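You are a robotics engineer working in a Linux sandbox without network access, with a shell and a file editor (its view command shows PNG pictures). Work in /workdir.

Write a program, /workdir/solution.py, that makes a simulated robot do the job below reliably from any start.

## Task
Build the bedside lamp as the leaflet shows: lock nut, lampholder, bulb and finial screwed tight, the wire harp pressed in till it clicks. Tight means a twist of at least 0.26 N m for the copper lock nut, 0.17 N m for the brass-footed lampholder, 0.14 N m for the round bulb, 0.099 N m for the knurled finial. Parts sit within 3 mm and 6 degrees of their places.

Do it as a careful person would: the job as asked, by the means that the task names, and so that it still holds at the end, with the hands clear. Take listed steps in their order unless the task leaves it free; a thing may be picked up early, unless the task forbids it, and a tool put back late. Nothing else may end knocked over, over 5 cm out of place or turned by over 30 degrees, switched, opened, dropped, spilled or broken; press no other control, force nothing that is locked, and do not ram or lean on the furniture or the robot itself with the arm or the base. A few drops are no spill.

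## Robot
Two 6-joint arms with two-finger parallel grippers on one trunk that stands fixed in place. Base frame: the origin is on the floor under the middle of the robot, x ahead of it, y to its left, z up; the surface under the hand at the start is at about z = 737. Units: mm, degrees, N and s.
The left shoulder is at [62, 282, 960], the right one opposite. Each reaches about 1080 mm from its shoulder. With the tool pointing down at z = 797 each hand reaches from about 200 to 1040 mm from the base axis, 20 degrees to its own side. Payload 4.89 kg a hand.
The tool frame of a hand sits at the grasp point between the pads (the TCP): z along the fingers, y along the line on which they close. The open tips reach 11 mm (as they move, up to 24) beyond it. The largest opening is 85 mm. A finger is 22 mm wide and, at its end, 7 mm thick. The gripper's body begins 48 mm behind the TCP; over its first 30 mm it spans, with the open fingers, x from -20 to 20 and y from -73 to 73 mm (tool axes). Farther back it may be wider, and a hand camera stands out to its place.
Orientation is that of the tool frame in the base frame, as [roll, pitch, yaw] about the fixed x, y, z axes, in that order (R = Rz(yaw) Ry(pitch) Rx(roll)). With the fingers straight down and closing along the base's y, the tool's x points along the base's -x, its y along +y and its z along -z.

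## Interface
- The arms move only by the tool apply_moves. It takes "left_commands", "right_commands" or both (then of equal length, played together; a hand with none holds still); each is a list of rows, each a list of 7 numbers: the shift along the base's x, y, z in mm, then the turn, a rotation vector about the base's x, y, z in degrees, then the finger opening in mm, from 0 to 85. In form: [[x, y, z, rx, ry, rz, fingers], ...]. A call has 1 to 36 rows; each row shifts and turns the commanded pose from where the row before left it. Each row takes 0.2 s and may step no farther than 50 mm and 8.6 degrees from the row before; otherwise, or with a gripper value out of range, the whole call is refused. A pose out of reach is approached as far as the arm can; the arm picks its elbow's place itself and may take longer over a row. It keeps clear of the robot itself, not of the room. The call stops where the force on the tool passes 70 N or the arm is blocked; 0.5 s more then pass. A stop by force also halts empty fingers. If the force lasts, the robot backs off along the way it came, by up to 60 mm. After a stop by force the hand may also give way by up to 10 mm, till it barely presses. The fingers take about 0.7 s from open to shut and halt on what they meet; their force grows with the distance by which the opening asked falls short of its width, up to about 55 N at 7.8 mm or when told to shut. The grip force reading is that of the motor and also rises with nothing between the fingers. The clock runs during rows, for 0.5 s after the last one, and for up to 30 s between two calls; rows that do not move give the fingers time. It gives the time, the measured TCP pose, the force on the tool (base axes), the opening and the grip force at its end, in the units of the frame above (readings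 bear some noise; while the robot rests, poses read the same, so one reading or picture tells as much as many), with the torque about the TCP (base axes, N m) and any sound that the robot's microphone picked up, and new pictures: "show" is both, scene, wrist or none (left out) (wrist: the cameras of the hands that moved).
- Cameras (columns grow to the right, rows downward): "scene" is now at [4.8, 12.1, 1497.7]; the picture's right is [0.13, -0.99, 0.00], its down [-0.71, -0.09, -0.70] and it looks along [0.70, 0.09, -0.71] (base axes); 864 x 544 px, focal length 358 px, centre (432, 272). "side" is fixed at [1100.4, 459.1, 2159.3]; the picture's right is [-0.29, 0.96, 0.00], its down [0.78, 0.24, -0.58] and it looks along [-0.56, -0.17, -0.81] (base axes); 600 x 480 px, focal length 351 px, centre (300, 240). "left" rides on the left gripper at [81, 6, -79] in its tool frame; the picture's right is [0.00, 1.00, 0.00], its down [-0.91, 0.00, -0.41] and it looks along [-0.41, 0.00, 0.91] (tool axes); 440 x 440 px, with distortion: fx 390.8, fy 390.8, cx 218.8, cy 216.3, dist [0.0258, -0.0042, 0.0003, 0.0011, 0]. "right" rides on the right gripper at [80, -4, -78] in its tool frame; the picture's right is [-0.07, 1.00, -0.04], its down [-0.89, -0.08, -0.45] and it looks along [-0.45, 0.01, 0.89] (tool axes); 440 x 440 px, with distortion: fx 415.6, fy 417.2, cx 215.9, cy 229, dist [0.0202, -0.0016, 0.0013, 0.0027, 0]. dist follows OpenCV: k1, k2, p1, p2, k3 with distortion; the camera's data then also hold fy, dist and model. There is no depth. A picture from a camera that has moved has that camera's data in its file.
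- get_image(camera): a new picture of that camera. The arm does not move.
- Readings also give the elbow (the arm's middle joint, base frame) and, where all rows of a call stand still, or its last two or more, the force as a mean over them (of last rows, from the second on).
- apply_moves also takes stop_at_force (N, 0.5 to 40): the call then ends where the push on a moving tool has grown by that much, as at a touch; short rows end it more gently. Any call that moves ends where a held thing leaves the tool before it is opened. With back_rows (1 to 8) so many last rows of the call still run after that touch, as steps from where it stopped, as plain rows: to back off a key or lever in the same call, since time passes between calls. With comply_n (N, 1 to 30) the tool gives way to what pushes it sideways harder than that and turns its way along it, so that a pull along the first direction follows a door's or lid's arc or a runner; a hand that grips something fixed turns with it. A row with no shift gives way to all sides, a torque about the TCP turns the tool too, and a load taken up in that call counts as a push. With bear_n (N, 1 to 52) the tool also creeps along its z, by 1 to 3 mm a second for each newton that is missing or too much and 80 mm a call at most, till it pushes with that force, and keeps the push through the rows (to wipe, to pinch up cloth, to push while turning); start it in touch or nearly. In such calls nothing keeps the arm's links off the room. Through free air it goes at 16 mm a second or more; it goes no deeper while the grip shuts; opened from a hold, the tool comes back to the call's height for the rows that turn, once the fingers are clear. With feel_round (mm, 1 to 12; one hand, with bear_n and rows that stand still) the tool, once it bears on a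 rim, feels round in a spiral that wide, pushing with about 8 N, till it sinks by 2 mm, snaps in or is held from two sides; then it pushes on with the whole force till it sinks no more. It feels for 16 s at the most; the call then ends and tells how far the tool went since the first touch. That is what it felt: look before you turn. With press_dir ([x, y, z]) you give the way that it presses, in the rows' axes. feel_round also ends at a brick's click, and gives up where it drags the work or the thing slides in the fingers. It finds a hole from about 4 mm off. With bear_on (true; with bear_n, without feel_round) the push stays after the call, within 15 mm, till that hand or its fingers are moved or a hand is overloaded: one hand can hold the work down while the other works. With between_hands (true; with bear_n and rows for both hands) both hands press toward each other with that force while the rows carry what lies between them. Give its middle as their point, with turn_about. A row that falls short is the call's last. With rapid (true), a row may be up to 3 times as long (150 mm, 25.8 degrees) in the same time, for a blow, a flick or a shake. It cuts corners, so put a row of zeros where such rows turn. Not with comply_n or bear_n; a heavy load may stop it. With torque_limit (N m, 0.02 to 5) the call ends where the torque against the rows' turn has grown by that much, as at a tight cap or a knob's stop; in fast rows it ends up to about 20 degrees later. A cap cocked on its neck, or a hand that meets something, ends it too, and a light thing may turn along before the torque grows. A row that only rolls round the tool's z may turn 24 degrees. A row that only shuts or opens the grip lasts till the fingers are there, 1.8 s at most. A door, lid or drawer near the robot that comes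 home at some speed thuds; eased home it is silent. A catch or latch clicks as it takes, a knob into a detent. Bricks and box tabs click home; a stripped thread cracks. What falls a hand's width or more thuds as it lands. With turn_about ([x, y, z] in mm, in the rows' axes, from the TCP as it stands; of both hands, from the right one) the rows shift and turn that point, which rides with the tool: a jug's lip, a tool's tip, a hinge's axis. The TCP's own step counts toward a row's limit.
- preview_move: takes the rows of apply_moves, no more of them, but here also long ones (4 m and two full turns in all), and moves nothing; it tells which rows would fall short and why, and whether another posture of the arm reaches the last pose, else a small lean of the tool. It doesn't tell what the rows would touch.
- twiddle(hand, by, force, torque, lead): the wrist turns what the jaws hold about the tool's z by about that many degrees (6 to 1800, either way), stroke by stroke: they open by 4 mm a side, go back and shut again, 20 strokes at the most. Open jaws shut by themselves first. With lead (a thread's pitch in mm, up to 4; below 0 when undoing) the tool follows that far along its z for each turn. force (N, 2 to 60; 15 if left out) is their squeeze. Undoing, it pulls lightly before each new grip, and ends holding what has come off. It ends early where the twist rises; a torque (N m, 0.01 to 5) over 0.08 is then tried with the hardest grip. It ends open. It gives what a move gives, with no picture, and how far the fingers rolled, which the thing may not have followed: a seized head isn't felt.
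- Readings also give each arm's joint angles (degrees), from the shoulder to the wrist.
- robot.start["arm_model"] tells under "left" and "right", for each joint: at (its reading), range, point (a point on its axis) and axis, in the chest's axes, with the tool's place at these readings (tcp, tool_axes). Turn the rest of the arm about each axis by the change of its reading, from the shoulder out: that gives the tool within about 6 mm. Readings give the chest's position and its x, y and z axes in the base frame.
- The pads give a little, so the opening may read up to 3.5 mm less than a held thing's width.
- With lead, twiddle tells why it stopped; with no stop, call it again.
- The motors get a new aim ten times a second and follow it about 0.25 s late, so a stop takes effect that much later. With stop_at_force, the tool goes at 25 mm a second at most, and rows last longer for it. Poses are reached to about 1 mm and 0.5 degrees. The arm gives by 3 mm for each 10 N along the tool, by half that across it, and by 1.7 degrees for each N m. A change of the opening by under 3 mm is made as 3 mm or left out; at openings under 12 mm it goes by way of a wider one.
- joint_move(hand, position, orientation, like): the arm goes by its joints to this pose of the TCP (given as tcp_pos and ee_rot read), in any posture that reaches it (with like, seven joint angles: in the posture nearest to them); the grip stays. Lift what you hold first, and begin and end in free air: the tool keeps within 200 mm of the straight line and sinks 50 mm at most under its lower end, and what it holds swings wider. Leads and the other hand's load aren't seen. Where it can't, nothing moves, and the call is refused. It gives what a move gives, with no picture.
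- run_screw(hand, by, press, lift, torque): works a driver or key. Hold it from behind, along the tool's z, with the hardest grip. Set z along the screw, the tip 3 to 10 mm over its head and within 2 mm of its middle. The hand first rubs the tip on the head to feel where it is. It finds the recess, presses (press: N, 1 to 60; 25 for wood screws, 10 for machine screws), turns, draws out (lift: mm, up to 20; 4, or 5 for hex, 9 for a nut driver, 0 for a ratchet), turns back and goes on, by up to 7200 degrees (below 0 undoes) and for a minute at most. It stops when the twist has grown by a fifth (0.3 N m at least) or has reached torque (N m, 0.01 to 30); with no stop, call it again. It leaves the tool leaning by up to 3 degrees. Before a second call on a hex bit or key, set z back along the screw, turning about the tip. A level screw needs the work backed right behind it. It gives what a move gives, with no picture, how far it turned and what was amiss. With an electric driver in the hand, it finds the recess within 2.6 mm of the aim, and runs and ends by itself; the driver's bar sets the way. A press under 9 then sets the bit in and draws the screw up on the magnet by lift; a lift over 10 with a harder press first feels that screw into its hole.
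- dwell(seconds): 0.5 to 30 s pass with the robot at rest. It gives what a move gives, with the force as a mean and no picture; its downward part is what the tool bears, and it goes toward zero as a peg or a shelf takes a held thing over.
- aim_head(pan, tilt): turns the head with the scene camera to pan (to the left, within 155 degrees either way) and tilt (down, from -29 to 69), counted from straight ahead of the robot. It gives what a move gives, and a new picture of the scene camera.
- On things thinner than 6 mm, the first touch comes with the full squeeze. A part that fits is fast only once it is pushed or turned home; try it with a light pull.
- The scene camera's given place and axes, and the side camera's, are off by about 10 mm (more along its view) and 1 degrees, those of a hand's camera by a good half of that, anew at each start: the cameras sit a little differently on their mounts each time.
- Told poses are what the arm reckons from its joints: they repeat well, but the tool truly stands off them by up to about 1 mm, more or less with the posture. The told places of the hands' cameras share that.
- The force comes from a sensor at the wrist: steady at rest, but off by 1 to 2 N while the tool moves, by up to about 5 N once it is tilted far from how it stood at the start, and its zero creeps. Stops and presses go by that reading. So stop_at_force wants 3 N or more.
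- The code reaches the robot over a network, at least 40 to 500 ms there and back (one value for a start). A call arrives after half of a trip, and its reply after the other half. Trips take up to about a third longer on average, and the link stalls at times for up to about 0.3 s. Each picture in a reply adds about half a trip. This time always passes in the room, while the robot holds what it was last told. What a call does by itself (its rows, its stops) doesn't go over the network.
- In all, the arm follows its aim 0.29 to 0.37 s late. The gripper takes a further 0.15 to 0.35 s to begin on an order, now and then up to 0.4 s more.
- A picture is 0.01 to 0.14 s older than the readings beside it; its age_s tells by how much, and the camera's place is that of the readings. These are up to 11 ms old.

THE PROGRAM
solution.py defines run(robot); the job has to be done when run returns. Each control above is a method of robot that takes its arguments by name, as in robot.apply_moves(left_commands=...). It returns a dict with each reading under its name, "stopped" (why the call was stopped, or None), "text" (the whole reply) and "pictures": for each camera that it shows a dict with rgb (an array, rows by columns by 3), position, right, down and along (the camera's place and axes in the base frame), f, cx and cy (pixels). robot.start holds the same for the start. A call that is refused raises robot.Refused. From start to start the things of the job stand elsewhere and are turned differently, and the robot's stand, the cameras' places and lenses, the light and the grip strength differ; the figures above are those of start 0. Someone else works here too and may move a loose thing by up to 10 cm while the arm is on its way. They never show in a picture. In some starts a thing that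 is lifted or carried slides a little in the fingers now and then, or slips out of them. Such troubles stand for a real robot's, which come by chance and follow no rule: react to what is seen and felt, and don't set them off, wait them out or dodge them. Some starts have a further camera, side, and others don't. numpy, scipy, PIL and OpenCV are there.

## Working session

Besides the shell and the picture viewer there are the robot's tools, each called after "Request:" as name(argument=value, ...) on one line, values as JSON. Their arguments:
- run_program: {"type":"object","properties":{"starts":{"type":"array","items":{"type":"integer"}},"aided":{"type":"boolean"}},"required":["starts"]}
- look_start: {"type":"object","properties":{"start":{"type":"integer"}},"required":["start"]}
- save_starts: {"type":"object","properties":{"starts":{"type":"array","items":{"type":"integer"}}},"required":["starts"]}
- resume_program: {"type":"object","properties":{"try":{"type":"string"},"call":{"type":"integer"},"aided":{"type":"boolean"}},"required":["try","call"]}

Start 0 reads:
clock: 0.0
left_tcp_pos: [593.8, 295.0, 1080.4]
left_ee_rot: [180.0, 0.0, -179.9]
left_contact_force: [0.0, 0.0, 0.0]
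left_wrist_torque: [0.0, 0.0, 0.0]
left_grip_width: 85.2
left_gripper_force: 0.1
left_joint angles: [-0.9, 6.0, 0.0, 92.9, 98.9, 90.0, -0.9]
left_elbow: [104.1, 414.0, 1383.2]
right_tcp_pos: [631.0, -188.8, 1039.4]
right_ee_rot: [180.0, 0.0, 180.0]
right_contact_force: [0.0, 0.0, 0.0]
right_wrist_torque: [0.0, 0.0, 0.0]
right_grip_width: 85.2
right_gripper_force: 0.1
right_joint angles: [9.5, 16.3, 0.0, 86.4, 102.7, 90.0, 9.5]
right_elbow: [176.0, -393.0, 1368.0]
chest position: [0.1, -0.0, 960.1]
chest axes: [[1.0, 0.0001, 0.0], [-0.0001, 1.0, 0.0], [0.0, 0.0, 1.0]]
head pan, tilt: [7.6, 45.4]
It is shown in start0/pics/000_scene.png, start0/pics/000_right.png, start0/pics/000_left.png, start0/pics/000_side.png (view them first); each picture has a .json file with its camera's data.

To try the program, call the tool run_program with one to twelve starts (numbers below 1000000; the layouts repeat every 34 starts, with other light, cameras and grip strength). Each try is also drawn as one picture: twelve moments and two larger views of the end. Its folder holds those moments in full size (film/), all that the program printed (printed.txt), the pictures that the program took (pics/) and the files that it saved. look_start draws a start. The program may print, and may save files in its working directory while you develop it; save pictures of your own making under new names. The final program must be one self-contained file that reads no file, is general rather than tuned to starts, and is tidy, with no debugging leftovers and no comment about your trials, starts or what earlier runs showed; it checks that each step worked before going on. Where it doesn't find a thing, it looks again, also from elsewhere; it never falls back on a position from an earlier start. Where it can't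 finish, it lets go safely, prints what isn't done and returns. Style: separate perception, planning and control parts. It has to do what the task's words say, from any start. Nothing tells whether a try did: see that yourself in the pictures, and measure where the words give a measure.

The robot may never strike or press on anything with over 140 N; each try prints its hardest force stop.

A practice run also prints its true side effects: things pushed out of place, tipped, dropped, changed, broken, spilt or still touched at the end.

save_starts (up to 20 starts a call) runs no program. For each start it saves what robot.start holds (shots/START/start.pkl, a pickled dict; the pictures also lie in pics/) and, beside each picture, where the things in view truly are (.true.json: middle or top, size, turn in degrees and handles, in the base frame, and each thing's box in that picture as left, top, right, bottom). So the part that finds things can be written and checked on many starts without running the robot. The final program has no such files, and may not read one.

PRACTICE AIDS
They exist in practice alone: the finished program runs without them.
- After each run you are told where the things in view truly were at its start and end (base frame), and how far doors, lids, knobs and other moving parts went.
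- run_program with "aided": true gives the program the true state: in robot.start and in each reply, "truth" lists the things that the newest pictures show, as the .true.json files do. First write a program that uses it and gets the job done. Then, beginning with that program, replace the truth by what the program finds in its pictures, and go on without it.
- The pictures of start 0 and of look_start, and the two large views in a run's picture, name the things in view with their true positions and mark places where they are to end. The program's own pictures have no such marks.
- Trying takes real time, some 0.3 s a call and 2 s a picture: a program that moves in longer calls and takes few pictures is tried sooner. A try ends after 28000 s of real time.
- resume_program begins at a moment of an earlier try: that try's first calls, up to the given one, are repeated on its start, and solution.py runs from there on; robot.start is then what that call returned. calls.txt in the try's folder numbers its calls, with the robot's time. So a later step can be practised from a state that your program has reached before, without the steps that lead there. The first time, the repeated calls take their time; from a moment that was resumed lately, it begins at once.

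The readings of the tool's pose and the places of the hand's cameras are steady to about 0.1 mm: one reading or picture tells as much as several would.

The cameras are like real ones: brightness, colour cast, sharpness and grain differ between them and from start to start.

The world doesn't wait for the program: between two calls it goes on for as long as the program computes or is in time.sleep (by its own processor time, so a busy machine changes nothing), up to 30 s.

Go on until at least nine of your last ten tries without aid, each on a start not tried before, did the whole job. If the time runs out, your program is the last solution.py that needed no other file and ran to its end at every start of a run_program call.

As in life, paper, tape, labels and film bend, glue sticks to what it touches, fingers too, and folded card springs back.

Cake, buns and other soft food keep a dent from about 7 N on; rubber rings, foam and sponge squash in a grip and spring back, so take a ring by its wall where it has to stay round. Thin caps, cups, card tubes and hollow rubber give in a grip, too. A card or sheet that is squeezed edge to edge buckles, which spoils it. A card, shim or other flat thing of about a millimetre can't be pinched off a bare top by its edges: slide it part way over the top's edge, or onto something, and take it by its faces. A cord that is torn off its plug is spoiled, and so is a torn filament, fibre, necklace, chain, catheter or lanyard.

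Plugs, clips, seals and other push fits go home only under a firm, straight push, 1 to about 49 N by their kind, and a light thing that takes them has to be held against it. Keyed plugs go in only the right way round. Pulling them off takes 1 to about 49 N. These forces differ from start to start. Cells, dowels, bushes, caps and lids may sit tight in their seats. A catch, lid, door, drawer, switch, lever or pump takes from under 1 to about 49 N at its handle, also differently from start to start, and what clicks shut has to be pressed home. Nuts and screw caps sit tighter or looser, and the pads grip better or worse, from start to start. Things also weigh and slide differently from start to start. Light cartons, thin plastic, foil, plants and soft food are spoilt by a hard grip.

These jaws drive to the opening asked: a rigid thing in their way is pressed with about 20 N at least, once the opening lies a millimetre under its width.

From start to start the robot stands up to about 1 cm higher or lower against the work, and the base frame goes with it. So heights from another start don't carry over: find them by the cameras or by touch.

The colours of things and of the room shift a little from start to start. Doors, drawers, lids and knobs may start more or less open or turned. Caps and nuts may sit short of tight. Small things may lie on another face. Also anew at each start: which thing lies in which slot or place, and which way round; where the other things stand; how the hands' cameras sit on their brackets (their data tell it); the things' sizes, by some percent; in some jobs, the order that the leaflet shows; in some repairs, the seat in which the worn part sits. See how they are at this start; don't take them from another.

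```bash
cd /workdir; ls -laR . | head -50; cat start0/pics/*.json; nproc; free -g; python3 -V
```

```text
.:
total 16
drwxr-xr-x  4 agent agent 4096 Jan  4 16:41 .
drwxr-xr-x 22 root  root  4096 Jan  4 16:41 ..
drwxr-xr-x  2 agent agent 4096 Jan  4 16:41 pics
drwxr-xr-x  3 agent agent 4096 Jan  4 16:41 start0

./pics:
total 8
drwxr-xr-x 2 agent agent 4096 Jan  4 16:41 .
drwxr-xr-x 4 agent agent 4096 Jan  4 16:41 ..

./start0:
total 12
drwxr-xr-x 3 agent agent 4096 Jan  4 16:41 .
drwxr-xr-x 4 agent agent 4096 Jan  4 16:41 ..
drwxr-xr-x 2 agent agent 4096 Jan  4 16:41 pics

./start0/pics:
total 1656
drwxr-xr-x 2 agent agent   4096 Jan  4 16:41 .
drwxr-xr-x 3 agent agent   4096 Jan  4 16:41 ..
-rw-r--r-- 1 agent agent    270 Jan  1  1970 000_left.json
-rw-r--r-- 1 agent agent 247422 Jan  1  1970 000_left.png
-rw-r--r-- 1 agent agent    273 Jan  1  1970 000_right.json
-rw-r--r-- 1 agent agent 292652 Jan  1  1970 000_right.png
-rw-r--r-- 1 agent agent    192 Jan  1  1970 000_scene.json
-rw-r--r-- 1 agent agent 685595 Jan  1  1970 000_scene.png
-rw-r--r-- 1 agent agent    197 Jan  1  1970 000_side.json
-rw-r--r-- 1 agent agent 437747 Jan  1  1970 000_side.png
{"position": [511.9, 300.6, 1159.6], "right": [-0.0027, 1.0, 0.0028], "down": [0.9132, 0.0013, 0.4074], "along": [0.4074, 0.0036, -0.9132], "f": 390.8, "cx": 218.8, "cy": 216.3, "fy": 390.8, "dist": [0.0258, -0.0042, 0.0003, 0.0011, 0], "model": "radial", "age_s": 0.05}{"position": [550.6, -192.3, 1117.2], "right": [0.0651, 0.9969, 0.0427], "down": [0.8912, -0.0773, 0.4471], "along": [0.449, 0.009, -0.8935], "f": 415.6, "cx": 215.9, "cy": 229.0, "fy": 417.2, "dist": [0.0202, -0.0016, 0.0013, 0.0027, 0], "model": "radial", "age_s": 0.022}{"position": [4.8, 12.1, 1497.7], "right": [0.1318, -0.9913, 0.0], "down": [-0.7057,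 -0.0938, -0.7022], "along": [0.6961, 0.0926, -0.712], "f": 358.5, "cx": 432.0, "cy": 272.0, "age_s": 0.038}{"position": [1100.4, 459.1, 2159.3], "right": [-0.2928, 0.9562, 0.0], "down": [0.7777, 0.2382, -0.5817], "along": [-0.5562, -0.1703, -0.8134], "f": 351.0, "cx": 300.0, "cy": 240.0, "age_s": 0.051}2
               total        used        free      shared  buff/cache   available
Mem:               3           0           3           0           0           3
Swap:              0           0           0
Python 3.13.15
```

View /workdir/start0/pics/000_scene.png

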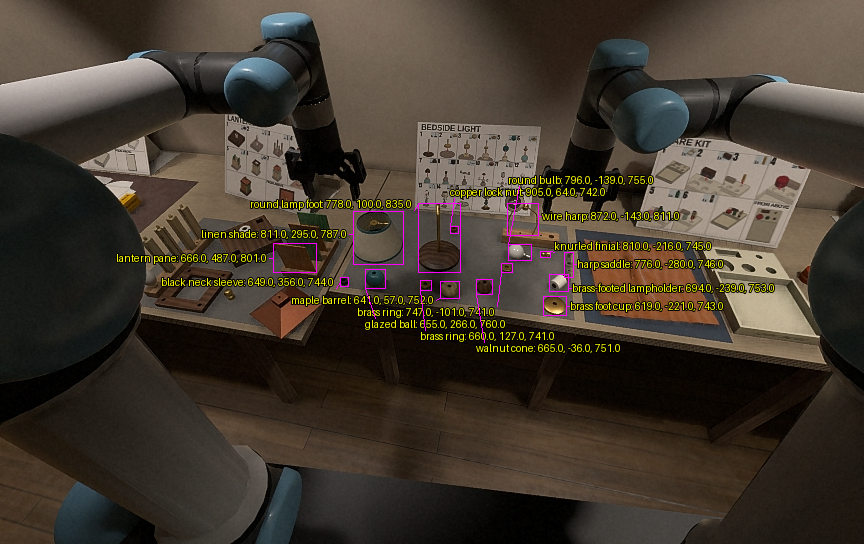

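View /workdir/start0/pics/000_right.png

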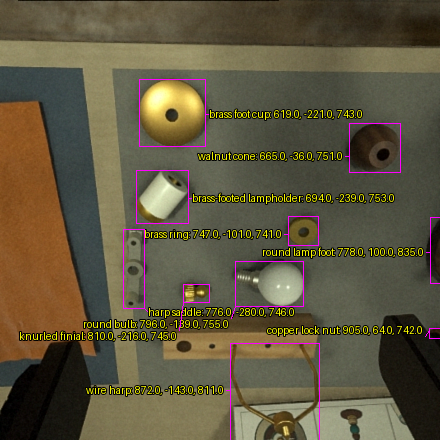

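View /workdir/start0/pics/000_left.png

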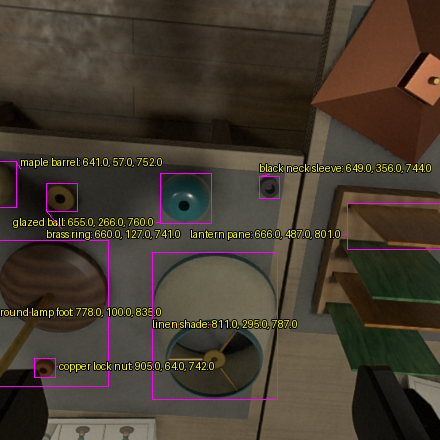

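View /workdir/start0/pics/000_side.png

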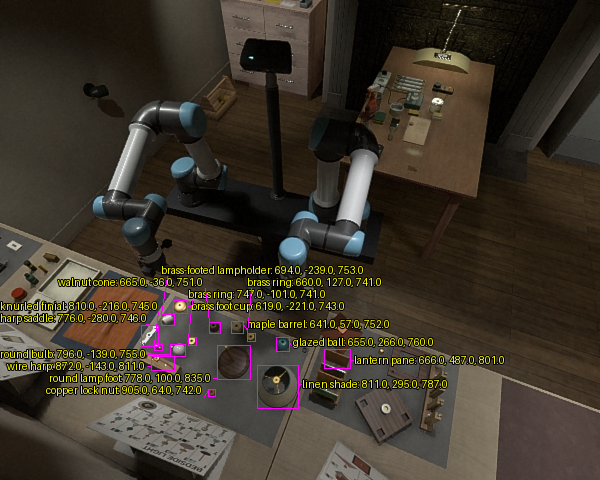

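Request:
save_starts(starts=[0,1,2,3,4,5,6,7,8,9,10,11,12,13,14,15,16,17,18,19])

```text
shots/0: start.pkl, pics/000_scene.true.json, pics/000_right.true.json, pics/000_left.true.json, pics/000_side.true.json
shots/1: start.pkl, pics/000_scene.true.json, pics/000_right.true.json, pics/000_left.true.json, pics/000_side.true.json
shots/2: start.pkl, pics/000_scene.true.json, pics/000_right.true.json, pics/000_left.true.json, pics/000_side.true.json
shots/3: start.pkl, pics/000_scene.true.json, pics/000_right.true.json, pics/000_left.true.json, pics/000_side.true.json
shots/4: start.pkl, pics/000_scene.true.json, pics/000_right.true.json, pics/000_left.true.json, pics/000_side.true.json
shots/5: start.pkl, pics/000_scene.true.json, pics/000_right.true.json, pics/000_left.true.json, pics/000_side.true.json
shots/6: start.pkl, pics/000_scene.true.json, pics/000_right.true.json, pics/000_left.true.json, pics/000_side.true.json
shots/7: start.pkl, pics/000_scene.true.json, pics/000_right.true.json, pics/000_left.true.json, pics/000_side.true.json
shots/8: start.pkl, pics/000_scene.true.json, pics/000_right.true.json, pics/000_left.true.json, pics/000_side.true.json
shots/9: start.pkl, pics/000_scene.true.json, pics/000_right.true.json, pics/000_left.true.json, pics/000_side.true.json
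shots/10: start.pkl, pics/000_scene.true.json, pics/000_right.true.json, pics/000_left.true.json, pics/000_side.true.json
shots/11: start.pkl, pics/000_scene.true.json, pics/000_right.true.json, pics/000_left.true.json, pics/000_side.true.json
shots/12: start.pkl, pics/000_scene.true.json, pics/000_right.true.json, pics/000_left.true.json, pics/000_side.true.json
shots/13: start.pkl, pics/000_scene.true.json, pics/000_right.true.json, pics/000_left.true.json, pics/000_side.true.json
shots/14: start.pkl, pics/000_scene.true.json, pics/000_right.true.json, pics/000_left.true.json, pics/000_side.true.json
shots/15: start.pkl, pics/000_scene.true.json, pics/000_right.true.json, pics/000_left.true.json, pics/000_side.true.json
shots/16: start.pkl, pics/000_scene.true.json, pics/000_right.true.json, pics/000_left.true.json, pics/000_side.true.json
shots/17: start.pkl, pics/000_scene.true.json, pics/000_right.true.json, pics/000_left.true.json, pics/000_side.true.json
shots/18: start.pkl, pics/000_scene.true.json, pics/000_right.true.json, pics/000_left.true.json, pics/000_side.true.json
shots/19: start.pkl, pics/000_scene.true.json, pics/000_right.true.json, pics/000_left.true.json, pics/000_side.true.json
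```

Request:
look_start(start=1)

```text
clock: 0.0
left_tcp_pos: [631.5, 224.6, 1011.7]
left_ee_rot: [-180.0, 0.0, 179.9]
left_contact_force: [0.0, 0.0, 0.0]
left_wrist_torque: [0.0, 0.0, 0.0]
left_grip_width: 85.3
left_gripper_force: 0.0
left_joint angles: [6.0, 15.6, 0.0, 91.6, 107.2, 90.0, 6.0]
left_elbow: [173.1, 401.0, 1369.0]
right_tcp_pos: [532.2, -175.1, 1030.2]
right_ee_rot: [-180.0, 0.0, 179.9]
right_contact_force: [0.0, 0.0, 0.0]
right_wrist_torque: [0.0, 0.0, 0.0]
right_grip_width: 85.3
right_gripper_force: 0.0
right_joint angles: [12.8, 5.3, 0.0, 101.2, 106.4, 90.0, 12.9]
right_elbow: [96.1, -405.0, 1383.1]
chest position: [0.1, 0.1, 959.9]
chest axes: [[1.0, -0.0004, 0.0], [0.0004, 1.0, 0.0], [0.0, 0.0, 1.0]]
head pan, tilt: [6.1, 45.6]
pictures: runs/002_start1/pics/000_scene.png, runs/002_start1/pics/000_right.png, runs/002_start1/pics/000_left.png, runs/002_start1/pics/000_side.png
```

```bash
cd /workdir; ls shots/0 shots/0/pics; cat shots/0/pics/000_scene.true.json; echo; python3 -c "
import pickle
d=pickle.load(open('shots/0/start.pkl','rb'))
for k,v in d.items():
    if k=='pictures':
        for c,p in v.items(): print(c,{a:(b if a!='rgb' else b.shape) for a,b in p.items()})
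    else: print(k,repr(v))
"; pip list 2>/dev/null; which gcc g++ cc clang
```

```text
shots/0:
pics
start.pkl

shots/0/pics:
000_left.json
000_left.png
000_left.true.json
000_right.json
000_right.png
000_right.true.json
000_scene.json
000_scene.png
000_scene.true.json
000_side.json
000_side.png
000_side.true.json
{"time_s": 0.0, "things": [{"name": "round lamp foot", "centre": [778.0, 100.0, 835.0], "size": [127.0, 127.0, 195.0], "yaw": 86.0, "tilt": 0, "foot_top_z": [737.0, 932.0], "box": [418, 203, 460, 272]}, {"name": "brass foot cup", "centre": [619.0, -221.0, 743.0], "size": [58.0, 55.0, 12.0], "yaw": 57.0, "tilt": 0, "foot_top_z": [737.0, 750.0], "box": [543, 296, 566, 315]}, {"name": "maple barrel", "centre": [641.0, 57.0, 752.0], "size": [49.0, 47.0, 29.0], "yaw": -99.0, "tilt": 0, "foot_top_z": [737.0, 766.0], "box": [440, 281, 459, 298]}, {"name": "brass ring", "centre": [747.0, -101.0, 741.0], "size": [31.0, 29.0, 8.0], "yaw": 122.0, "tilt": 0, "foot_top_z": [737.0, 746.0], "box": [501, 263, 512, 272]}, {"name": "glazed ball", "centre": [655.0, 266.0, 760.0], "size": [53.0, 51.0, 45.0], "yaw": -64.0, "tilt": 0, "foot_top_z": [737.0, 782.0], "box": [365, 269, 385, 288]}, {"name": "brass ring", "centre": [660.0, 127.0, 741.0], "size": [31.0, 29.0, 8.0], "yaw": 11.0, "tilt": 0, "foot_top_z": [737.0, 746.0], "box": [420, 280, 431, 290]}, {"name": "walnut cone", "centre": [665.0, -36.0, 751.0], "size": [43.0, 41.0, 27.0], "yaw": -102.0, "tilt": 0, "foot_top_z": [737.0, 764.0], "box": [476, 279, 492, 294]}, {"name": "black neck sleeve", "centre": [649.0, 356.0, 744.0], "size": [21.0, 20.0, 14.0], "yaw": -26.0, "tilt": 0, "foot_top_z": [737.0, 752.0], "box": [340, 277, 348, 286]}, {"name": "harp saddle", "centre": [776.0, -280.0, 746.0], "size": [87.0, 21.0, 16.0],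 "yaw": -11.0, "tilt": 0, "foot_top_z": [737.0, 754.0], "box": [564, 252, 573, 277]}, {"name": "linen shade", "centre": [811.0, 295.0, 787.0], "size": [156.0, 152.0, 98.0], "yaw": 29.0, "tilt": 0, "foot_top_z": [737.0, 836.0], "box": [353, 211, 403, 264]}, {"name": "copper lock nut", "centre": [905.0, 64.0, 742.0], "size": [25.0, 23.0, 10.0], "yaw": 171.0, "tilt": 0, "foot_top_z": [737.0, 748.0], "box": [450, 226, 458, 233]}, {"name": "brass-footed lampholder", "centre": [694.0, -239.0, 753.0], "size": [32.0, 32.0, 43.0], "yaw": 137.0, "tilt": 90, "foot_top_z": [737.0, 769.0], "box": [549, 274, 568, 291]}, {"name": "round bulb", "centre": [796.0, -139.0, 755.0], "size": [46.0, 46.0, 72.0], "yaw": -131.0, "tilt": 70, "foot_top_z": [716.0, 794.0], "box": [508, 244, 531, 260]}, {"name": "wire harp", "centre": [872.0, -143.0, 811.0], "size": [91.0, 18.0, 139.0], "yaw": -95.0, "tilt": 1, "foot_top_z": [741.0, 880.0], "box": [507, 203, 538, 235]}, {"name": "knurled finial", "centre": [810.0, -216.0, 745.0], "size": [18.0, 18.0, 28.0], "yaw": 173.0, "tilt": 100, "foot_top_z": [734.0, 756.0], "box": [540, 251, 550, 257]}, {"name": "lantern pane", "centre": [666.0, 487.0, 801.0], "size": [93.0, 3.0, 117.0], "yaw": -95.0, "tilt": 3, "foot_top_z": [742.0, 860.0], "box": [273, 243, 316, 272]}]}
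stopped None
text 'clock: 0.0\nleft_tcp_pos: [593.8, 295.0, 1080.4]\nleft_ee_rot: [180.0, 0.0, -179.9]\nleft_contact_force: [0.0, 0.0, 0.0]\nleft_wrist_torque: [0.0, 0.0, 0.0]\nleft_grip_width: 85.2\nleft_gripper_force: 0.1\nleft_joint angles: [-0.9, 6.0, 0.0, 92.9, 98.9, 90.0, -0.9]\nleft_elbow: [104.1, 414.0, 1383.2]\nright_tcp_pos: [631.0, -188.8, 1039.4]\nright_ee_rot: [180.0, 0.0, 180.0]\nright_contact_force: [0.0, 0.0, 0.0]\nright_wrist_torque: [0.0, 0.0, 0.0]\nright_grip_width: 85.2\nright_gripper_force: 0.1\nright_joint angles: [9.5, 16.3, 0.0, 86.4, 102.7, 90.0, 9.5]\nright_elbow: [176.0, -393.0, 1368.0]\nchest position: [0.1, -0.0, 960.1]\nchest axes: [[1.0, 0.0001, 0.0], [-0.0001, 1.0, 0.0], [0.0, 0.0, 1.0]]\nhead pan, tilt: [7.6, 45.4]'
clock 0.0
left_tcp_pos [593.8, 295.0, 1080.4]
left_ee_rot [180.0, 0.0, -179.9]
left_contact_force [0.0, 0.0, 0.0]
left_wrist_torque [0.0, 0.0, 0.0]
left_grip_width 85.2
left_gripper_force 0.1
left_joint angles [-0.9, 6.0, 0.0, 92.9, 98.9, 90.0, -0.9]
left_elbow [104.1, 414.0, 1383.2]
right_tcp_pos [631.0, -188.8, 1039.4]
right_ee_rot [180.0, 0.0, 180.0]
right_contact_force [0.0, 0.0, 0.0]
right_wrist_torque [0.0, 0.0, 0.0]
right_grip_width 85.2
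right_gripper_force 0.1
right_joint angles [9.5, 16.3, 0.0, 86.4, 102.7, 90.0, 9.5]
right_elbow [176.0, -393.0, 1368.0]
chest position [0.1, -0.0, 960.1]
chest axes [[1.0, 0.0001, 0.0], [-0.0001, 1.0, 0.0], [0.0, 0.0, 1.0]]
head pan, tilt [7.6, 45.4]
scene {'position': array([   4.8,   12.1, 1497.7]), 'right': array([ 0.1318, -0.9913,  0.    ]), 'down': array([-0.7057, -0.0938, -0.7022]), 'along': array([ 0.6961,  0.0926, -0.712 ]), 'f': 358.5, 'cx': 432.0, 'cy': 272.0, 'age_s': 0.038, 'rgb': (544, 864, 3)}
right {'position': array([ 550.6, -192.3, 1117.2]), 'right': array([0.0651, 0.9969, 0.0427]), 'down': array([ 0.8912, -0.0773,  0.4471]), 'along': array([ 0.449 ,  0.009 , -0.8935]), 'f': 415.6, 'cx': 215.9, 'cy': 229.0, 'fy': 417.2, 'dist': array([ 0.0202, -0.0016,  0.0013,  0.0027,  0.    ]), 'model': 'radial', 'age_s': 0.022, 'rgb': (440, 440, 3)}
left {'position': array([ 511.9,  300.6, 1159.6]), 'right': array([-0.0027,  1.    ,  0.0028]), 'down': array([0.9132, 0.0013, 0.4074]), 'along': array([ 0.4074,  0.0036, -0.9132]), 'f': 390.8, 'cx': 218.8, 'cy': 216.3, 'fy': 390.8, 'dist': array([ 0.0258, -0.0042,  0.0003,  0.0011,  0.    ]), 'model': 'radial', 'age_s': 0.05, 'rgb': (440, 440, 3)}
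side {'position': array([1100.4,  459.1, 2159.3]), 'right': array([-0.2928,  0.9562,  0.    ]), 'down': array([ 0.7777,  0.2382, -0.5817]), 'along': array([-0.5562, -0.1703, -0.8134]), 'f': 351.0, 'cx': 300.0, 'cy': 240.0, 'age_s': 0.051, 'rgb': (480, 600, 3)}
arm_model {'left': {'at': [-0.94, 5.98, 0.0, 92.85, 98.85, 90.03, -0.89], 'range': [[-170.0, 170.0], [-95.0, 112.0], [0.0, 0.0], [2.0, 164.0], [-66.0, 273.0], [-170.0, 170.0], [-175.0, 175.0]], 'point': [[60.0, 420.0, 0.0], [62.3, 282.0, 0.0], [62.3, 282.0, 0.0], [104.4, 413.7, 422.7], [491.7, 420.1, 362.5], [493.8, 293.1, 362.5], [593.8, 294.8, 262.5]], 'axis': [[0.0, 0.0, -1.0], [-0.0164, 0.9999, 0.0], [0.0, 0.0, 0.0], [-0.0164, 0.9999, 0.0], [0.0164, -0.9999, 0.0], [0.9999, 0.0164, 0.0003], [-0.0003, -0.0005, 1.0]], 'slides': [False, False, False, False, False, False, False], 'tcp': [593.8, 294.9, 120.5], 'tool_axes': [[-1.0, -0.0009, -0.0003], [-0.0009, 1.0, 0.0005], [0.0003, 0.0005, -1.0]]}, 'right': {'at': [9.47, 16.28, 0.0, 86.45, 102.69, 90.01, 9.47], 'range': [[-170.0, 170.0], [-95.0, 112.0], [0.0, 0.0], [2.0, 164.0], [-66.0, 273.0], [-170.0, 170.0], [-175.0, 175.0]], 'point': [[60.0, -420.0, 0.0], [37.3, -283.9, 0.0], [37.3, -283.9, 0.0], [176.3, -393.5, 408.0], [553.5, -330.6, 321.6], [532.6, -205.4, 321.6], [631.2, -188.9, 221.6]], 'axis': [[0.0, 0.0, 1.0], [-0.1645, 0.9864, 0.0], [0.0, 0.0, 0.0], [-0.1645, 0.9864, 0.0], [0.1645, -0.9864, 0.0], [-0.9864, -0.1645, 0.0006], [-0.0006, -0.0003, -1.0]], 'slides': [False, False, False, False, False, False, False], 'tcp': [631.1, -189.0, 79.5], 'tool_axes': [[-1.0, 0.0, 0.0006], [0.0, 1.0, -0.0003], [-0.0006, -0.0003, -1.0]]}}which: no gcc in (/usr/local/sbin:/usr/local/bin:/usr/sbin:/usr/bin:/sbin:/bin)
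which: no g++ in (/usr/local/sbin:/usr/local/bin:/usr/sbin:/usr/bin:/sbin:/bin)
which: no cc in (/usr/local/sbin:/usr/local/bin:/usr/sbin:/usr/bin:/sbin:/bin)
which: no clang in (/usr/local/sbin:/usr/local/bin:/usr/sbin:/usr/bin:/sbin:/bin)
```

Request:
save_starts(starts=[20,21,22,23,24,25,26,27,28,29,30,31,32,33,34,35,36,37,38,39])

```text
shots/20: start.pkl, pics/000_scene.true.json, pics/000_right.true.json, pics/000_left.true.json, pics/000_side.true.json
shots/21: start.pkl, pics/000_scene.true.json, pics/000_right.true.json, pics/000_left.true.json, pics/000_side.true.json
shots/22: start.pkl, pics/000_scene.true.json, pics/000_right.true.json, pics/000_left.true.json, pics/000_side.true.json
shots/23: start.pkl, pics/000_scene.true.json, pics/000_right.true.json, pics/000_left.true.json, pics/000_side.true.json
shots/24: start.pkl, pics/000_scene.true.json, pics/000_right.true.json, pics/000_left.true.json, pics/000_side.true.json
shots/25: start.pkl, pics/000_scene.true.json, pics/000_right.true.json, pics/000_left.true.json, pics/000_side.true.json
shots/26: start.pkl, pics/000_scene.true.json, pics/000_right.true.json, pics/000_left.true.json, pics/000_side.true.json
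shots/27: start.pkl, pics/000_scene.true.json, pics/000_right.true.json, pics/000_left.true.json, pics/000_side.true.json
shots/28: start.pkl, pics/000_scene.true.json, pics/000_right.true.json, pics/000_left.true.json, pics/000_side.true.json
shots/29: start.pkl, pics/000_scene.true.json, pics/000_right.true.json, pics/000_left.true.json, pics/000_side.true.json
shots/30: start.pkl, pics/000_scene.true.json, pics/000_right.true.json, pics/000_left.true.json, pics/000_side.true.json
shots/31: start.pkl, pics/000_scene.true.json, pics/000_right.true.json, pics/000_left.true.json, pics/000_side.true.json
shots/32: start.pkl, pics/000_scene.true.json, pics/000_right.true.json, pics/000_left.true.json, pics/000_side.true.json
shots/33: start.pkl, pics/000_scene.true.json, pics/000_right.true.json, pics/000_left.true.json, pics/000_side.true.json
shots/34: start.pkl, pics/000_scene.true.json, pics/000_right.true.json, pics/000_left.true.json, pics/000_side.true.json
shots/35: start.pkl, pics/000_scene.true.json, pics/000_right.true.json, pics/000_left.true.json, pics/000_side.true.json
shots/36: start.pkl, pics/000_scene.true.json, pics/000_right.true.json, pics/000_left.true.json, pics/000_side.true.json
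shots/37: start.pkl, pics/000_scene.true.json, pics/000_right.true.json, pics/000_left.true.json, pics/000_side.true.json
shots/38: start.pkl, pics/000_scene.true.json, pics/000_right.true.json, pics/000_left.true.json, pics/000_side.true.json
shots/39: start.pkl, pics/000_scene.true.json, pics/000_right.true.json, pics/000_left.true.json, pics/000_side.true.json
```

View /workdir/runs/002_start1/pics/000_scene.png

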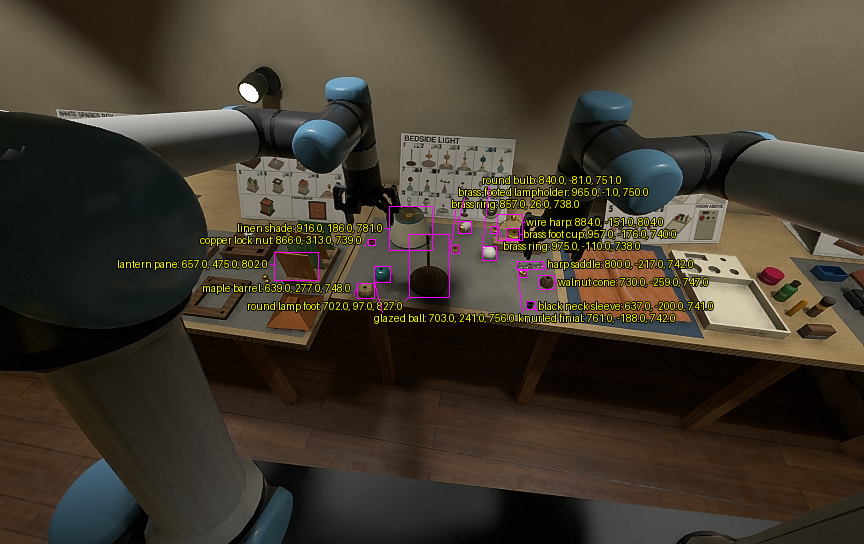

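```bash
cd /workdir; mkdir -p dev; cat > dev/tab.py <<'E'
import json,glob,collections,numpy as np
T=collections.defaultdict(list)
for s in range(40):
    seen={}
    for f in glob.glob(f'shots/{s}/pics/*.true.json'):
        for t in json.load(open(f))['things']:
            seen[(t['name'],tuple(t['centre']))]=t
    for (n,c),t in seen.items(): T[n].append((s,t))
for n,l in T.items():
    print('==',n,len(l))
    c=np.array([t['centre'] for s,t in l]);z=np.array([t['size'] for s,t in l])
    print(' c',c.min(0),c.max(0),' size',z.min(0),z.max(0),'tilts',collections.Counter(t['tilt'] for s,t in l), set(k for s,t in l for k in t)-{'name','centre','size','yaw','tilt','foot_top_z','box'})
for n in ['round lamp foot','linen shade','wire harp']:
    print(n)
    for s,t in T[n]: print(s,t['centre'],t['size'],t['yaw'],t['tilt'],t['foot_top_z'])
E
python3 dev/tab.py; python3 -c "
import cv2,scipy,numpy,PIL;print(cv2.__version__,scipy.__version__,numpy.__version__,PIL.__version__)
import pkgutil;print([m.name for m in pkgutil.iter_modules() if 'site-packages' in str(m.module_finder)])"
```

```text
== round lamp foot 40
 c [702.  -5. 820.] [913. 280. 843.]  size [114. 114. 175.] [128. 128. 196.] tilts Counter({0: 40}) set()
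== brass foot cup 40
 c [ 618. -221.  736.] [990. 341. 756.]  size [52. 49. 11.] [58. 55. 12.] tilts Counter({0: 40}) set()
== maple barrel 40
 c [ 619. -152.  744.] [992. 449. 763.]  size [44. 42. 26.] [49. 47. 29.] tilts Counter({0: 40}) set()
== brass ring 80
 c [ 605. -347.  734.] [975. 344. 754.]  size [28. 26.  7.] [31. 29.  8.] tilts Counter({0: 80}) set()
== glazed ball 40
 c [ 601. -218.  752.] [964. 406. 771.]  size [48. 46. 41.] [54. 51. 45.] tilts Counter({0: 40}) set()
== walnut cone 40
 c [ 601. -259.  743.] [1059.  443.  762.]  size [39. 37. 24.] [43. 41. 27.] tilts Counter({0: 40}) set()
== black neck sleeve 38
 c [ 571. -269.  737.] [990. 517. 757.]  size [18. 18. 13.] [21. 20. 14.] tilts Counter({0: 38}) set()
== harp saddle 40
 c [ 640. -280.  738.] [955. 186. 758.]  size [78. 18. 15.] [88. 21. 16.] tilts Counter({0: 40}) set()
== linen shade 40
 c [767. 186. 777.] [937. 497. 796.]  size [140. 137.  88.] [157. 153.  99.] tilts Counter({0: 40}) set()
== copper lock nut 40
 c [ 580. -234.  735.] [1046.  445.  755.]  size [22. 21.  9.] [25. 24. 10.] tilts Counter({0: 40}) set()
== brass-footed lampholder 40
 c [ 590. -252.  745.] [965. 458. 765.]  size [29. 29. 39.] [32. 32. 43.] tilts Counter({90: 40}) set()
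== round bulb 40
 c [ 625. -322.  747.] [984. 133. 773.]  size [41. 41. 65.] [46. 46. 72.] tilts Counter({70: 32, 107: 4, 69: 2, 50: 1, 72: 1}) set()
== wire harp 40
 c [ 865. -188.  799.] [945.  72. 819.]  size [ 82.  17. 125.] [ 91.  19. 139.] tilts Counter({1: 40}) set()
== knurled finial 39
 c [ 615. -326.  738.] [968. 136. 757.]  size [17. 16. 25.] [19. 18. 28.] tilts Counter({100: 39}) set()
== lantern pane 39
 c [566. 443. 791.] [742. 652. 817.]  size [ 86.   3. 108.] [ 99.   3. 125.] tilts Counter({3: 39}) set()
== copper roof 2
 c [526. 486. 773.] [563. 539. 775.]  size [123. 123.  63.] [128. 128.  65.] tilts Counter({0: 2}) set()
== orange duster 2
4.12.0 1.16.1 2.3.5 12.3.0
['OpenGL', 'PIL', 'absl', 'etils', 'fsspec', 'glfw', 'importlib_resources', 'mujoco', 'numpy', 'scipy', 'typing_extensions', 'zipp']Traceback (most recent call last):
  File "/workdir/dev/tab.py", line 11, in <module>
    c=np.array([t['centre'] for s,t in l]);z=np.array([t['size'] for s,t in l])
                                                       ~^^^^^^^^
KeyError: 'size'
```

```bash
cd /workdir; python3 -c "
from PIL import Image
W=Image.new('RGB',(1500,1200))
for i,s in enumerate([0,1,2,3]):
    im=Image.open(f'shots/{s}/pics/000_scene.png').crop((320,110,600,334)).resize((750,600),Image.LANCZOS)
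    W.paste(im,(i%2*750,i//2*600))
W.save('dev/v.png')"
```

```text
(no output)
```

View /workdir/dev/v.png

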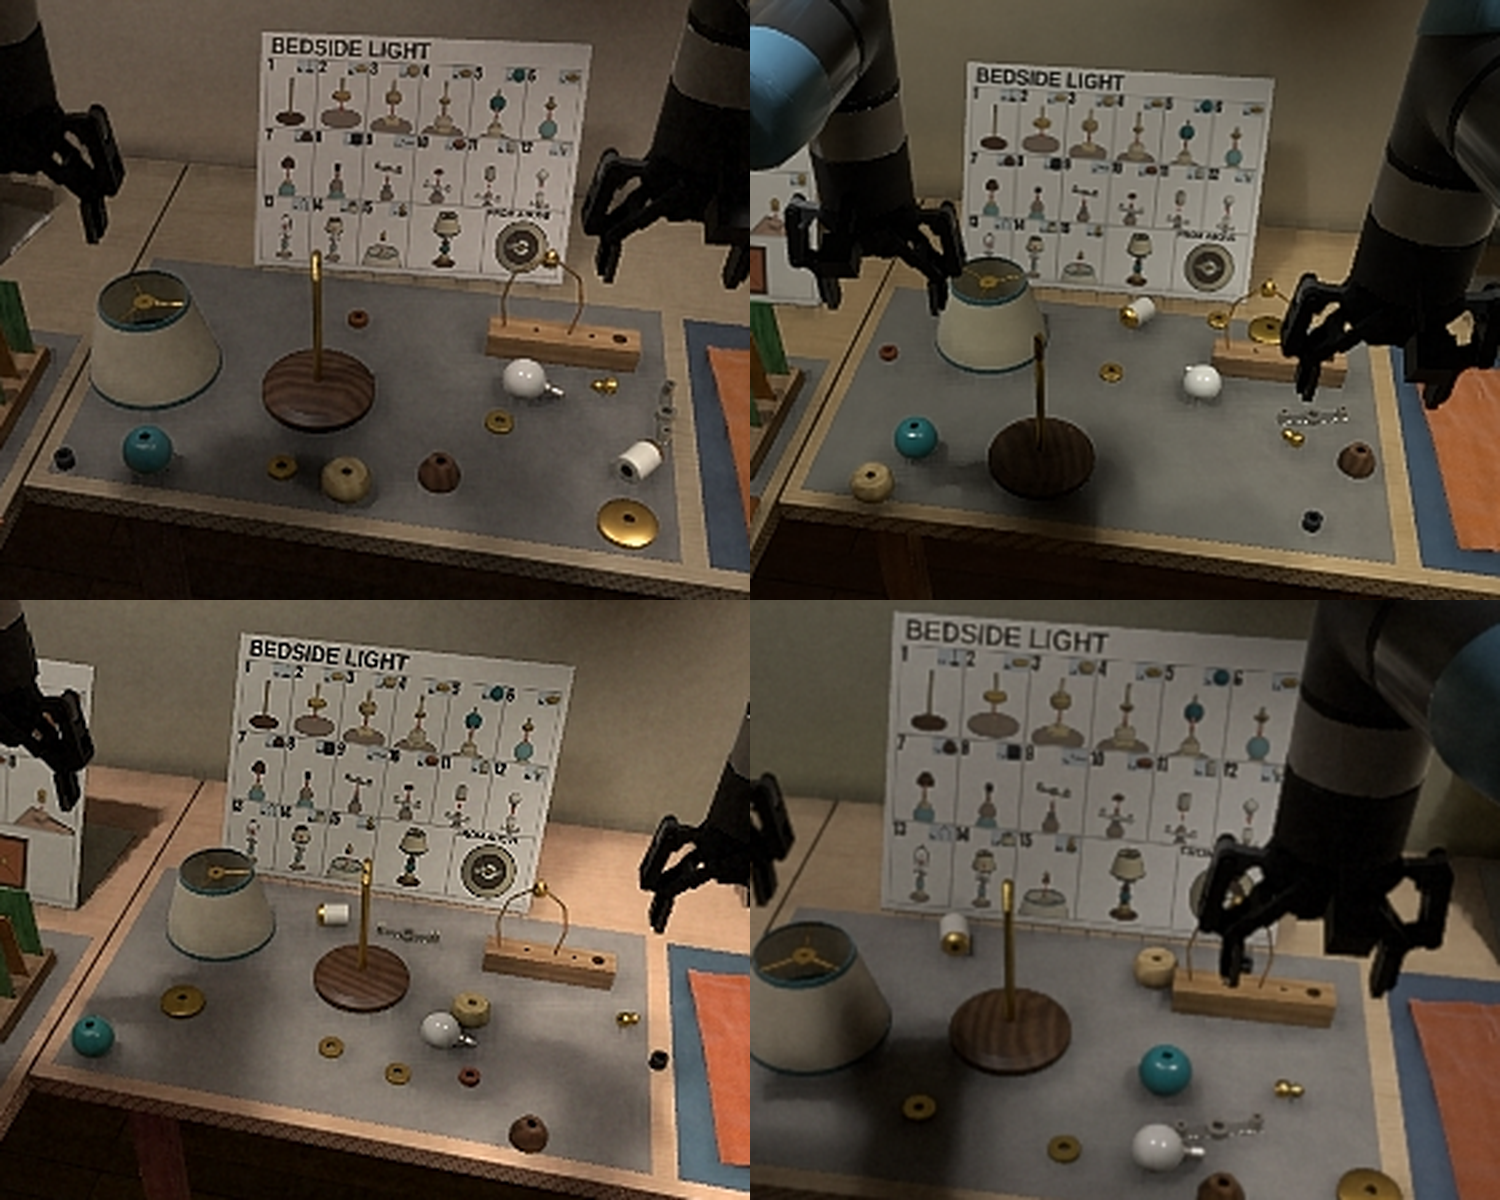

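```bash
cd /workdir; sed -i "s/^    print('==',n,len(l))/    if 'size' not in l[0][1] or len(l)<20: continue\n    print('==',n,len(l))/" dev/tab.py; python3 dev/tab.py | tail -123 | awk 'NR<=41 || NR>82' ; python3 -c "
from PIL import Image
W=Image.new('RGB',(1600,1250))
for i,s in enumerate(range(4,24)):
    im=Image.open(f'shots/{s}/pics/000_scene.png').crop((320,100,600,334)).resize((320,312),Image.LANCZOS)
    W.paste(im,(i%5*320,i//5*312))
W.save('dev/v.png')"
```

```text
round lamp foot
0 [778.0, 100.0, 835.0] [127.0, 127.0, 195.0] 86.0 0 [737.0, 932.0]
1 [702.0, 97.0, 827.0] [121.0, 121.0, 186.0] 20.0 0 [734.0, 920.0]
2 [817.0, 133.0, 836.0] [116.0, 116.0, 177.0] -107.0 0 [747.0, 924.0]
3 [794.0, 122.0, 843.0] [125.0, 125.0, 191.0] -176.0 0 [747.0, 938.0]
4 [913.0, 104.0, 834.0] [117.0, 117.0, 180.0] 41.0 0 [744.0, 924.0]
5 [841.0, 68.0, 836.0] [118.0, 118.0, 181.0] -79.0 0 [746.0, 927.0]
6 [858.0, 23.0, 837.0] [116.0, 116.0, 178.0] 11.0 0 [748.0, 926.0]
7 [816.0, 127.0, 840.0] [119.0, 119.0, 182.0] -71.0 0 [749.0, 931.0]
8 [878.0, -5.0, 830.0] [120.0, 120.0, 184.0] -93.0 0 [738.0, 922.0]
9 [896.0, 48.0, 824.0] [114.0, 114.0, 175.0] -115.0 0 [736.0, 912.0]
10 [839.0, 115.0, 831.0] [117.0, 117.0, 179.0] 0.0 0 [741.0, 920.0]
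11 [884.0, 60.0, 836.0] [128.0, 128.0, 196.0] -73.0 0 [738.0, 933.0]
12 [884.0, 134.0, 827.0] [116.0, 116.0, 178.0] 104.0 0 [738.0, 916.0]
13 [834.0, 36.0, 829.0] [115.0, 115.0, 177.0] 172.0 0 [740.0, 917.0]
14 [834.0, 189.0, 837.0] [124.0, 124.0, 189.0] -73.0 0 [742.0, 931.0]
15 [821.0, 115.0, 828.0] [125.0, 125.0, 191.0] -90.0 0 [733.0, 924.0]
16 [888.0, 266.0, 837.0] [120.0, 120.0, 184.0] 73.0 0 [745.0, 929.0]
17 [822.0, 147.0, 825.0] [118.0, 118.0, 180.0] -43.0 0 [735.0, 915.0]
18 [902.0, 127.0, 821.0] [116.0, 116.0, 178.0] -77.0 0 [732.0, 910.0]
19 [877.0, 60.0, 838.0] [119.0, 119.0, 182.0] 106.0 0 [747.0, 929.0]
20 [885.0, 146.0, 839.0] [124.0, 124.0, 190.0] 177.0 0 [744.0, 934.0]
21 [848.0, 280.0, 840.0] [118.0, 118.0, 180.0] -119.0 0 [750.0, 930.0]
22 [820.0, 106.0, 822.0] [119.0, 119.0, 183.0] -69.0 0 [730.0, 913.0]
23 [840.0, 184.0, 839.0] [121.0, 121.0, 185.0] 23.0 0 [746.0, 931.0]
24 [770.0, 155.0, 825.0] [118.0, 118.0, 181.0] 104.0 0 [734.0, 916.0]
25 [790.0, 100.0, 827.0] [116.0, 116.0, 178.0] 113.0 0 [738.0, 917.0]
26 [887.0, 121.0, 831.0] [127.0, 127.0, 195.0] 45.0 0 [733.0, 928.0]
27 [834.0, 84.0, 831.0] [118.0, 118.0, 181.0] 24.0 0 [740.0, 921.0]
28 [874.0, 251.0, 836.0] [119.0, 119.0, 183.0] 89.0 0 [745.0, 927.0]
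29 [872.0, 47.0, 838.0] [125.0, 125.0, 192.0] 100.0 0 [743.0, 934.0]
30 [809.0, 126.0, 828.0] [115.0, 115.0, 177.0] -85.0 0 [740.0, 916.0]
31 [803.0, 206.0, 840.0] [126.0, 126.0, 192.0] -78.0 0 [744.0, 936.0]
32 [889.0, 80.0, 841.0] [119.0, 119.0, 182.0] -126.0 0 [750.0, 932.0]
33 [846.0, 73.0, 820.0] [115.0, 115.0, 176.0] -92.0 0 [732.0, 908.0]
34 [778.0, 100.0, 835.0] [127.0, 127.0, 195.0] 86.0 0 [737.0, 932.0]
35 [702.0, 97.0, 827.0] [121.0, 121.0, 186.0] 20.0 0 [734.0, 920.0]
36 [817.0, 134.0, 836.0] [116.0, 116.0, 177.0] -107.0 0 [747.0, 924.0]
37 [794.0, 122.0, 843.0] [125.0, 125.0, 191.0] -176.0 0 [747.0, 938.0]
38 [913.0, 104.0, 834.0] [117.0, 117.0, 180.0] 41.0 0 [744.0, 924.0]
39 [841.0, 68.0, 836.0] [118.0, 118.0, 181.0] -79.0 0 [746.0, 927.0]
wire harp
0 [872.0, -143.0, 811.0] [91.0, 18.0, 139.0] -95.0 1 [741.0, 880.0]
1 [884.0, -151.0, 804.0] [87.0, 18.0, 132.0] -93.0 1 [738.0, 871.0]
2 [883.0, -56.0, 814.0] [83.0, 17.0, 126.0] -91.0 1 [751.0, 877.0]
3 [865.0, -94.0, 819.0] [89.0, 18.0, 136.0] -92.0 1 [751.0, 887.0]
4 [901.0, -89.0, 812.0] [84.0, 17.0, 128.0] -94.0 1 [747.0, 876.0]
5 [915.0, -98.0, 814.0] [84.0, 17.0, 128.0] -91.0 1 [750.0, 879.0]
6 [894.0, -130.0, 816.0] [83.0, 17.0, 127.0] -92.0 1 [752.0, 879.0]
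7 [874.0, -21.0, 817.0] [85.0, 17.0, 130.0] -86.0 1 [753.0, 882.0]
8 [904.0, -172.0, 807.0] [86.0, 17.0, 131.0] -95.0 1 [741.0, 873.0]
9 [891.0, -140.0, 802.0] [82.0, 17.0, 125.0] -92.0 1 [740.0, 865.0]
10 [914.0, -71.0, 809.0] [84.0, 17.0, 128.0] -88.0 1 [745.0, 873.0]
11 [901.0, -107.0, 811.0] [91.0, 19.0, 139.0] -91.0 1 [742.0, 881.0]
12 [915.0, -16.0, 805.0] [83.0, 17.0, 127.0] -86.0 1 [741.0, 869.0]
13 [880.0, -110.0, 807.0] [82.0, 17.0, 126.0] -92.0 1 [744.0, 870.0]
14 [914.0, -28.0, 813.0] [88.0, 18.0, 135.0] -86.0 1 [746.0, 881.0]
15 [887.0, -43.0, 805.0] [89.0, 18.0, 136.0] -88.0 1 [737.0, 873.0]
16 [885.0, 31.0, 814.0] [86.0, 17.0, 131.0] -86.0 1 [749.0, 880.0]
17 [907.0, -67.0, 803.0] [84.0, 17.0, 128.0] -89.0 1 [738.0, 867.0]
18 [909.0, -33.0, 799.0] [83.0, 17.0, 126.0] -87.0 1 [736.0, 862.0]
19 [897.0, -100.0, 815.0] [85.0, 17.0, 129.0] -90.0 1 [750.0, 880.0]
20 [945.0, -75.0, 815.0] [88.0, 18.0, 135.0] -88.0 1 [748.0, 883.0]
21 [892.0, 72.0, 818.0] [84.0, 17.0, 128.0] -84.0 1 [754.0, 882.0]
22 [872.0, -35.0, 799.0] [85.0, 17.0, 130.0] -87.0 1 [734.0, 865.0]
23 [922.0, -4.0, 816.0] [86.0, 18.0, 132.0] -83.0 1 [750.0, 882.0]
24 [887.0, -13.0, 803.0] [84.0, 17.0, 129.0] -85.0 1 [738.0, 867.0]
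25 [887.0, -73.0, 806.0] [83.0, 17.0, 127.0] -90.0 1 [742.0, 869.0]
26 [889.0, -109.0, 807.0] [91.0, 18.0, 139.0] -90.0 1 [737.0, 876.0]
27 [905.0, -47.0, 809.0] [84.0, 17.0, 129.0] -88.0 1 [744.0, 873.0]
28 [898.0, 29.0, 813.0] [85.0, 17.0, 130.0] -83.0 1 [748.0, 879.0]
29 [904.0, -188.0, 815.0] [89.0, 18.0, 136.0] -96.0 1 [747.0, 883.0]
30 [908.0, -5.0, 806.0] [82.0, 17.0, 126.0] -83.0 1 [743.0, 869.0]
31 [898.0, 63.0, 816.0] [90.0, 18.0, 137.0] -84.0 1 [748.0, 885.0]
32 [887.0, -100.0, 818.0] [85.0, 17.0, 129.0] -92.0 1 [753.0, 883.0]
33 [906.0, -136.0, 799.0] [82.0, 17.0, 125.0] -93.0 1 [736.0, 861.0]
34 [872.0, -143.0, 811.0] [91.0, 18.0, 139.0] -95.0 1 [741.0, 880.0]
35 [884.0, -151.0, 804.0] [87.0, 18.0, 132.0] -93.0 1 [738.0, 871.0]
36 [883.0, -56.0, 814.0] [83.0, 17.0, 126.0] -91.0 1 [751.0, 877.0]
37 [865.0, -94.0, 819.0] [89.0, 18.0, 136.0] -92.0 1 [751.0, 887.0]
38 [901.0, -89.0, 812.0] [84.0, 17.0, 128.0] -94.0 1 [747.0, 876.0]
39 [915.0, -98.0, 814.0] [84.0, 17.0, 128.0] -91.0 1 [750.0, 879.0]
```

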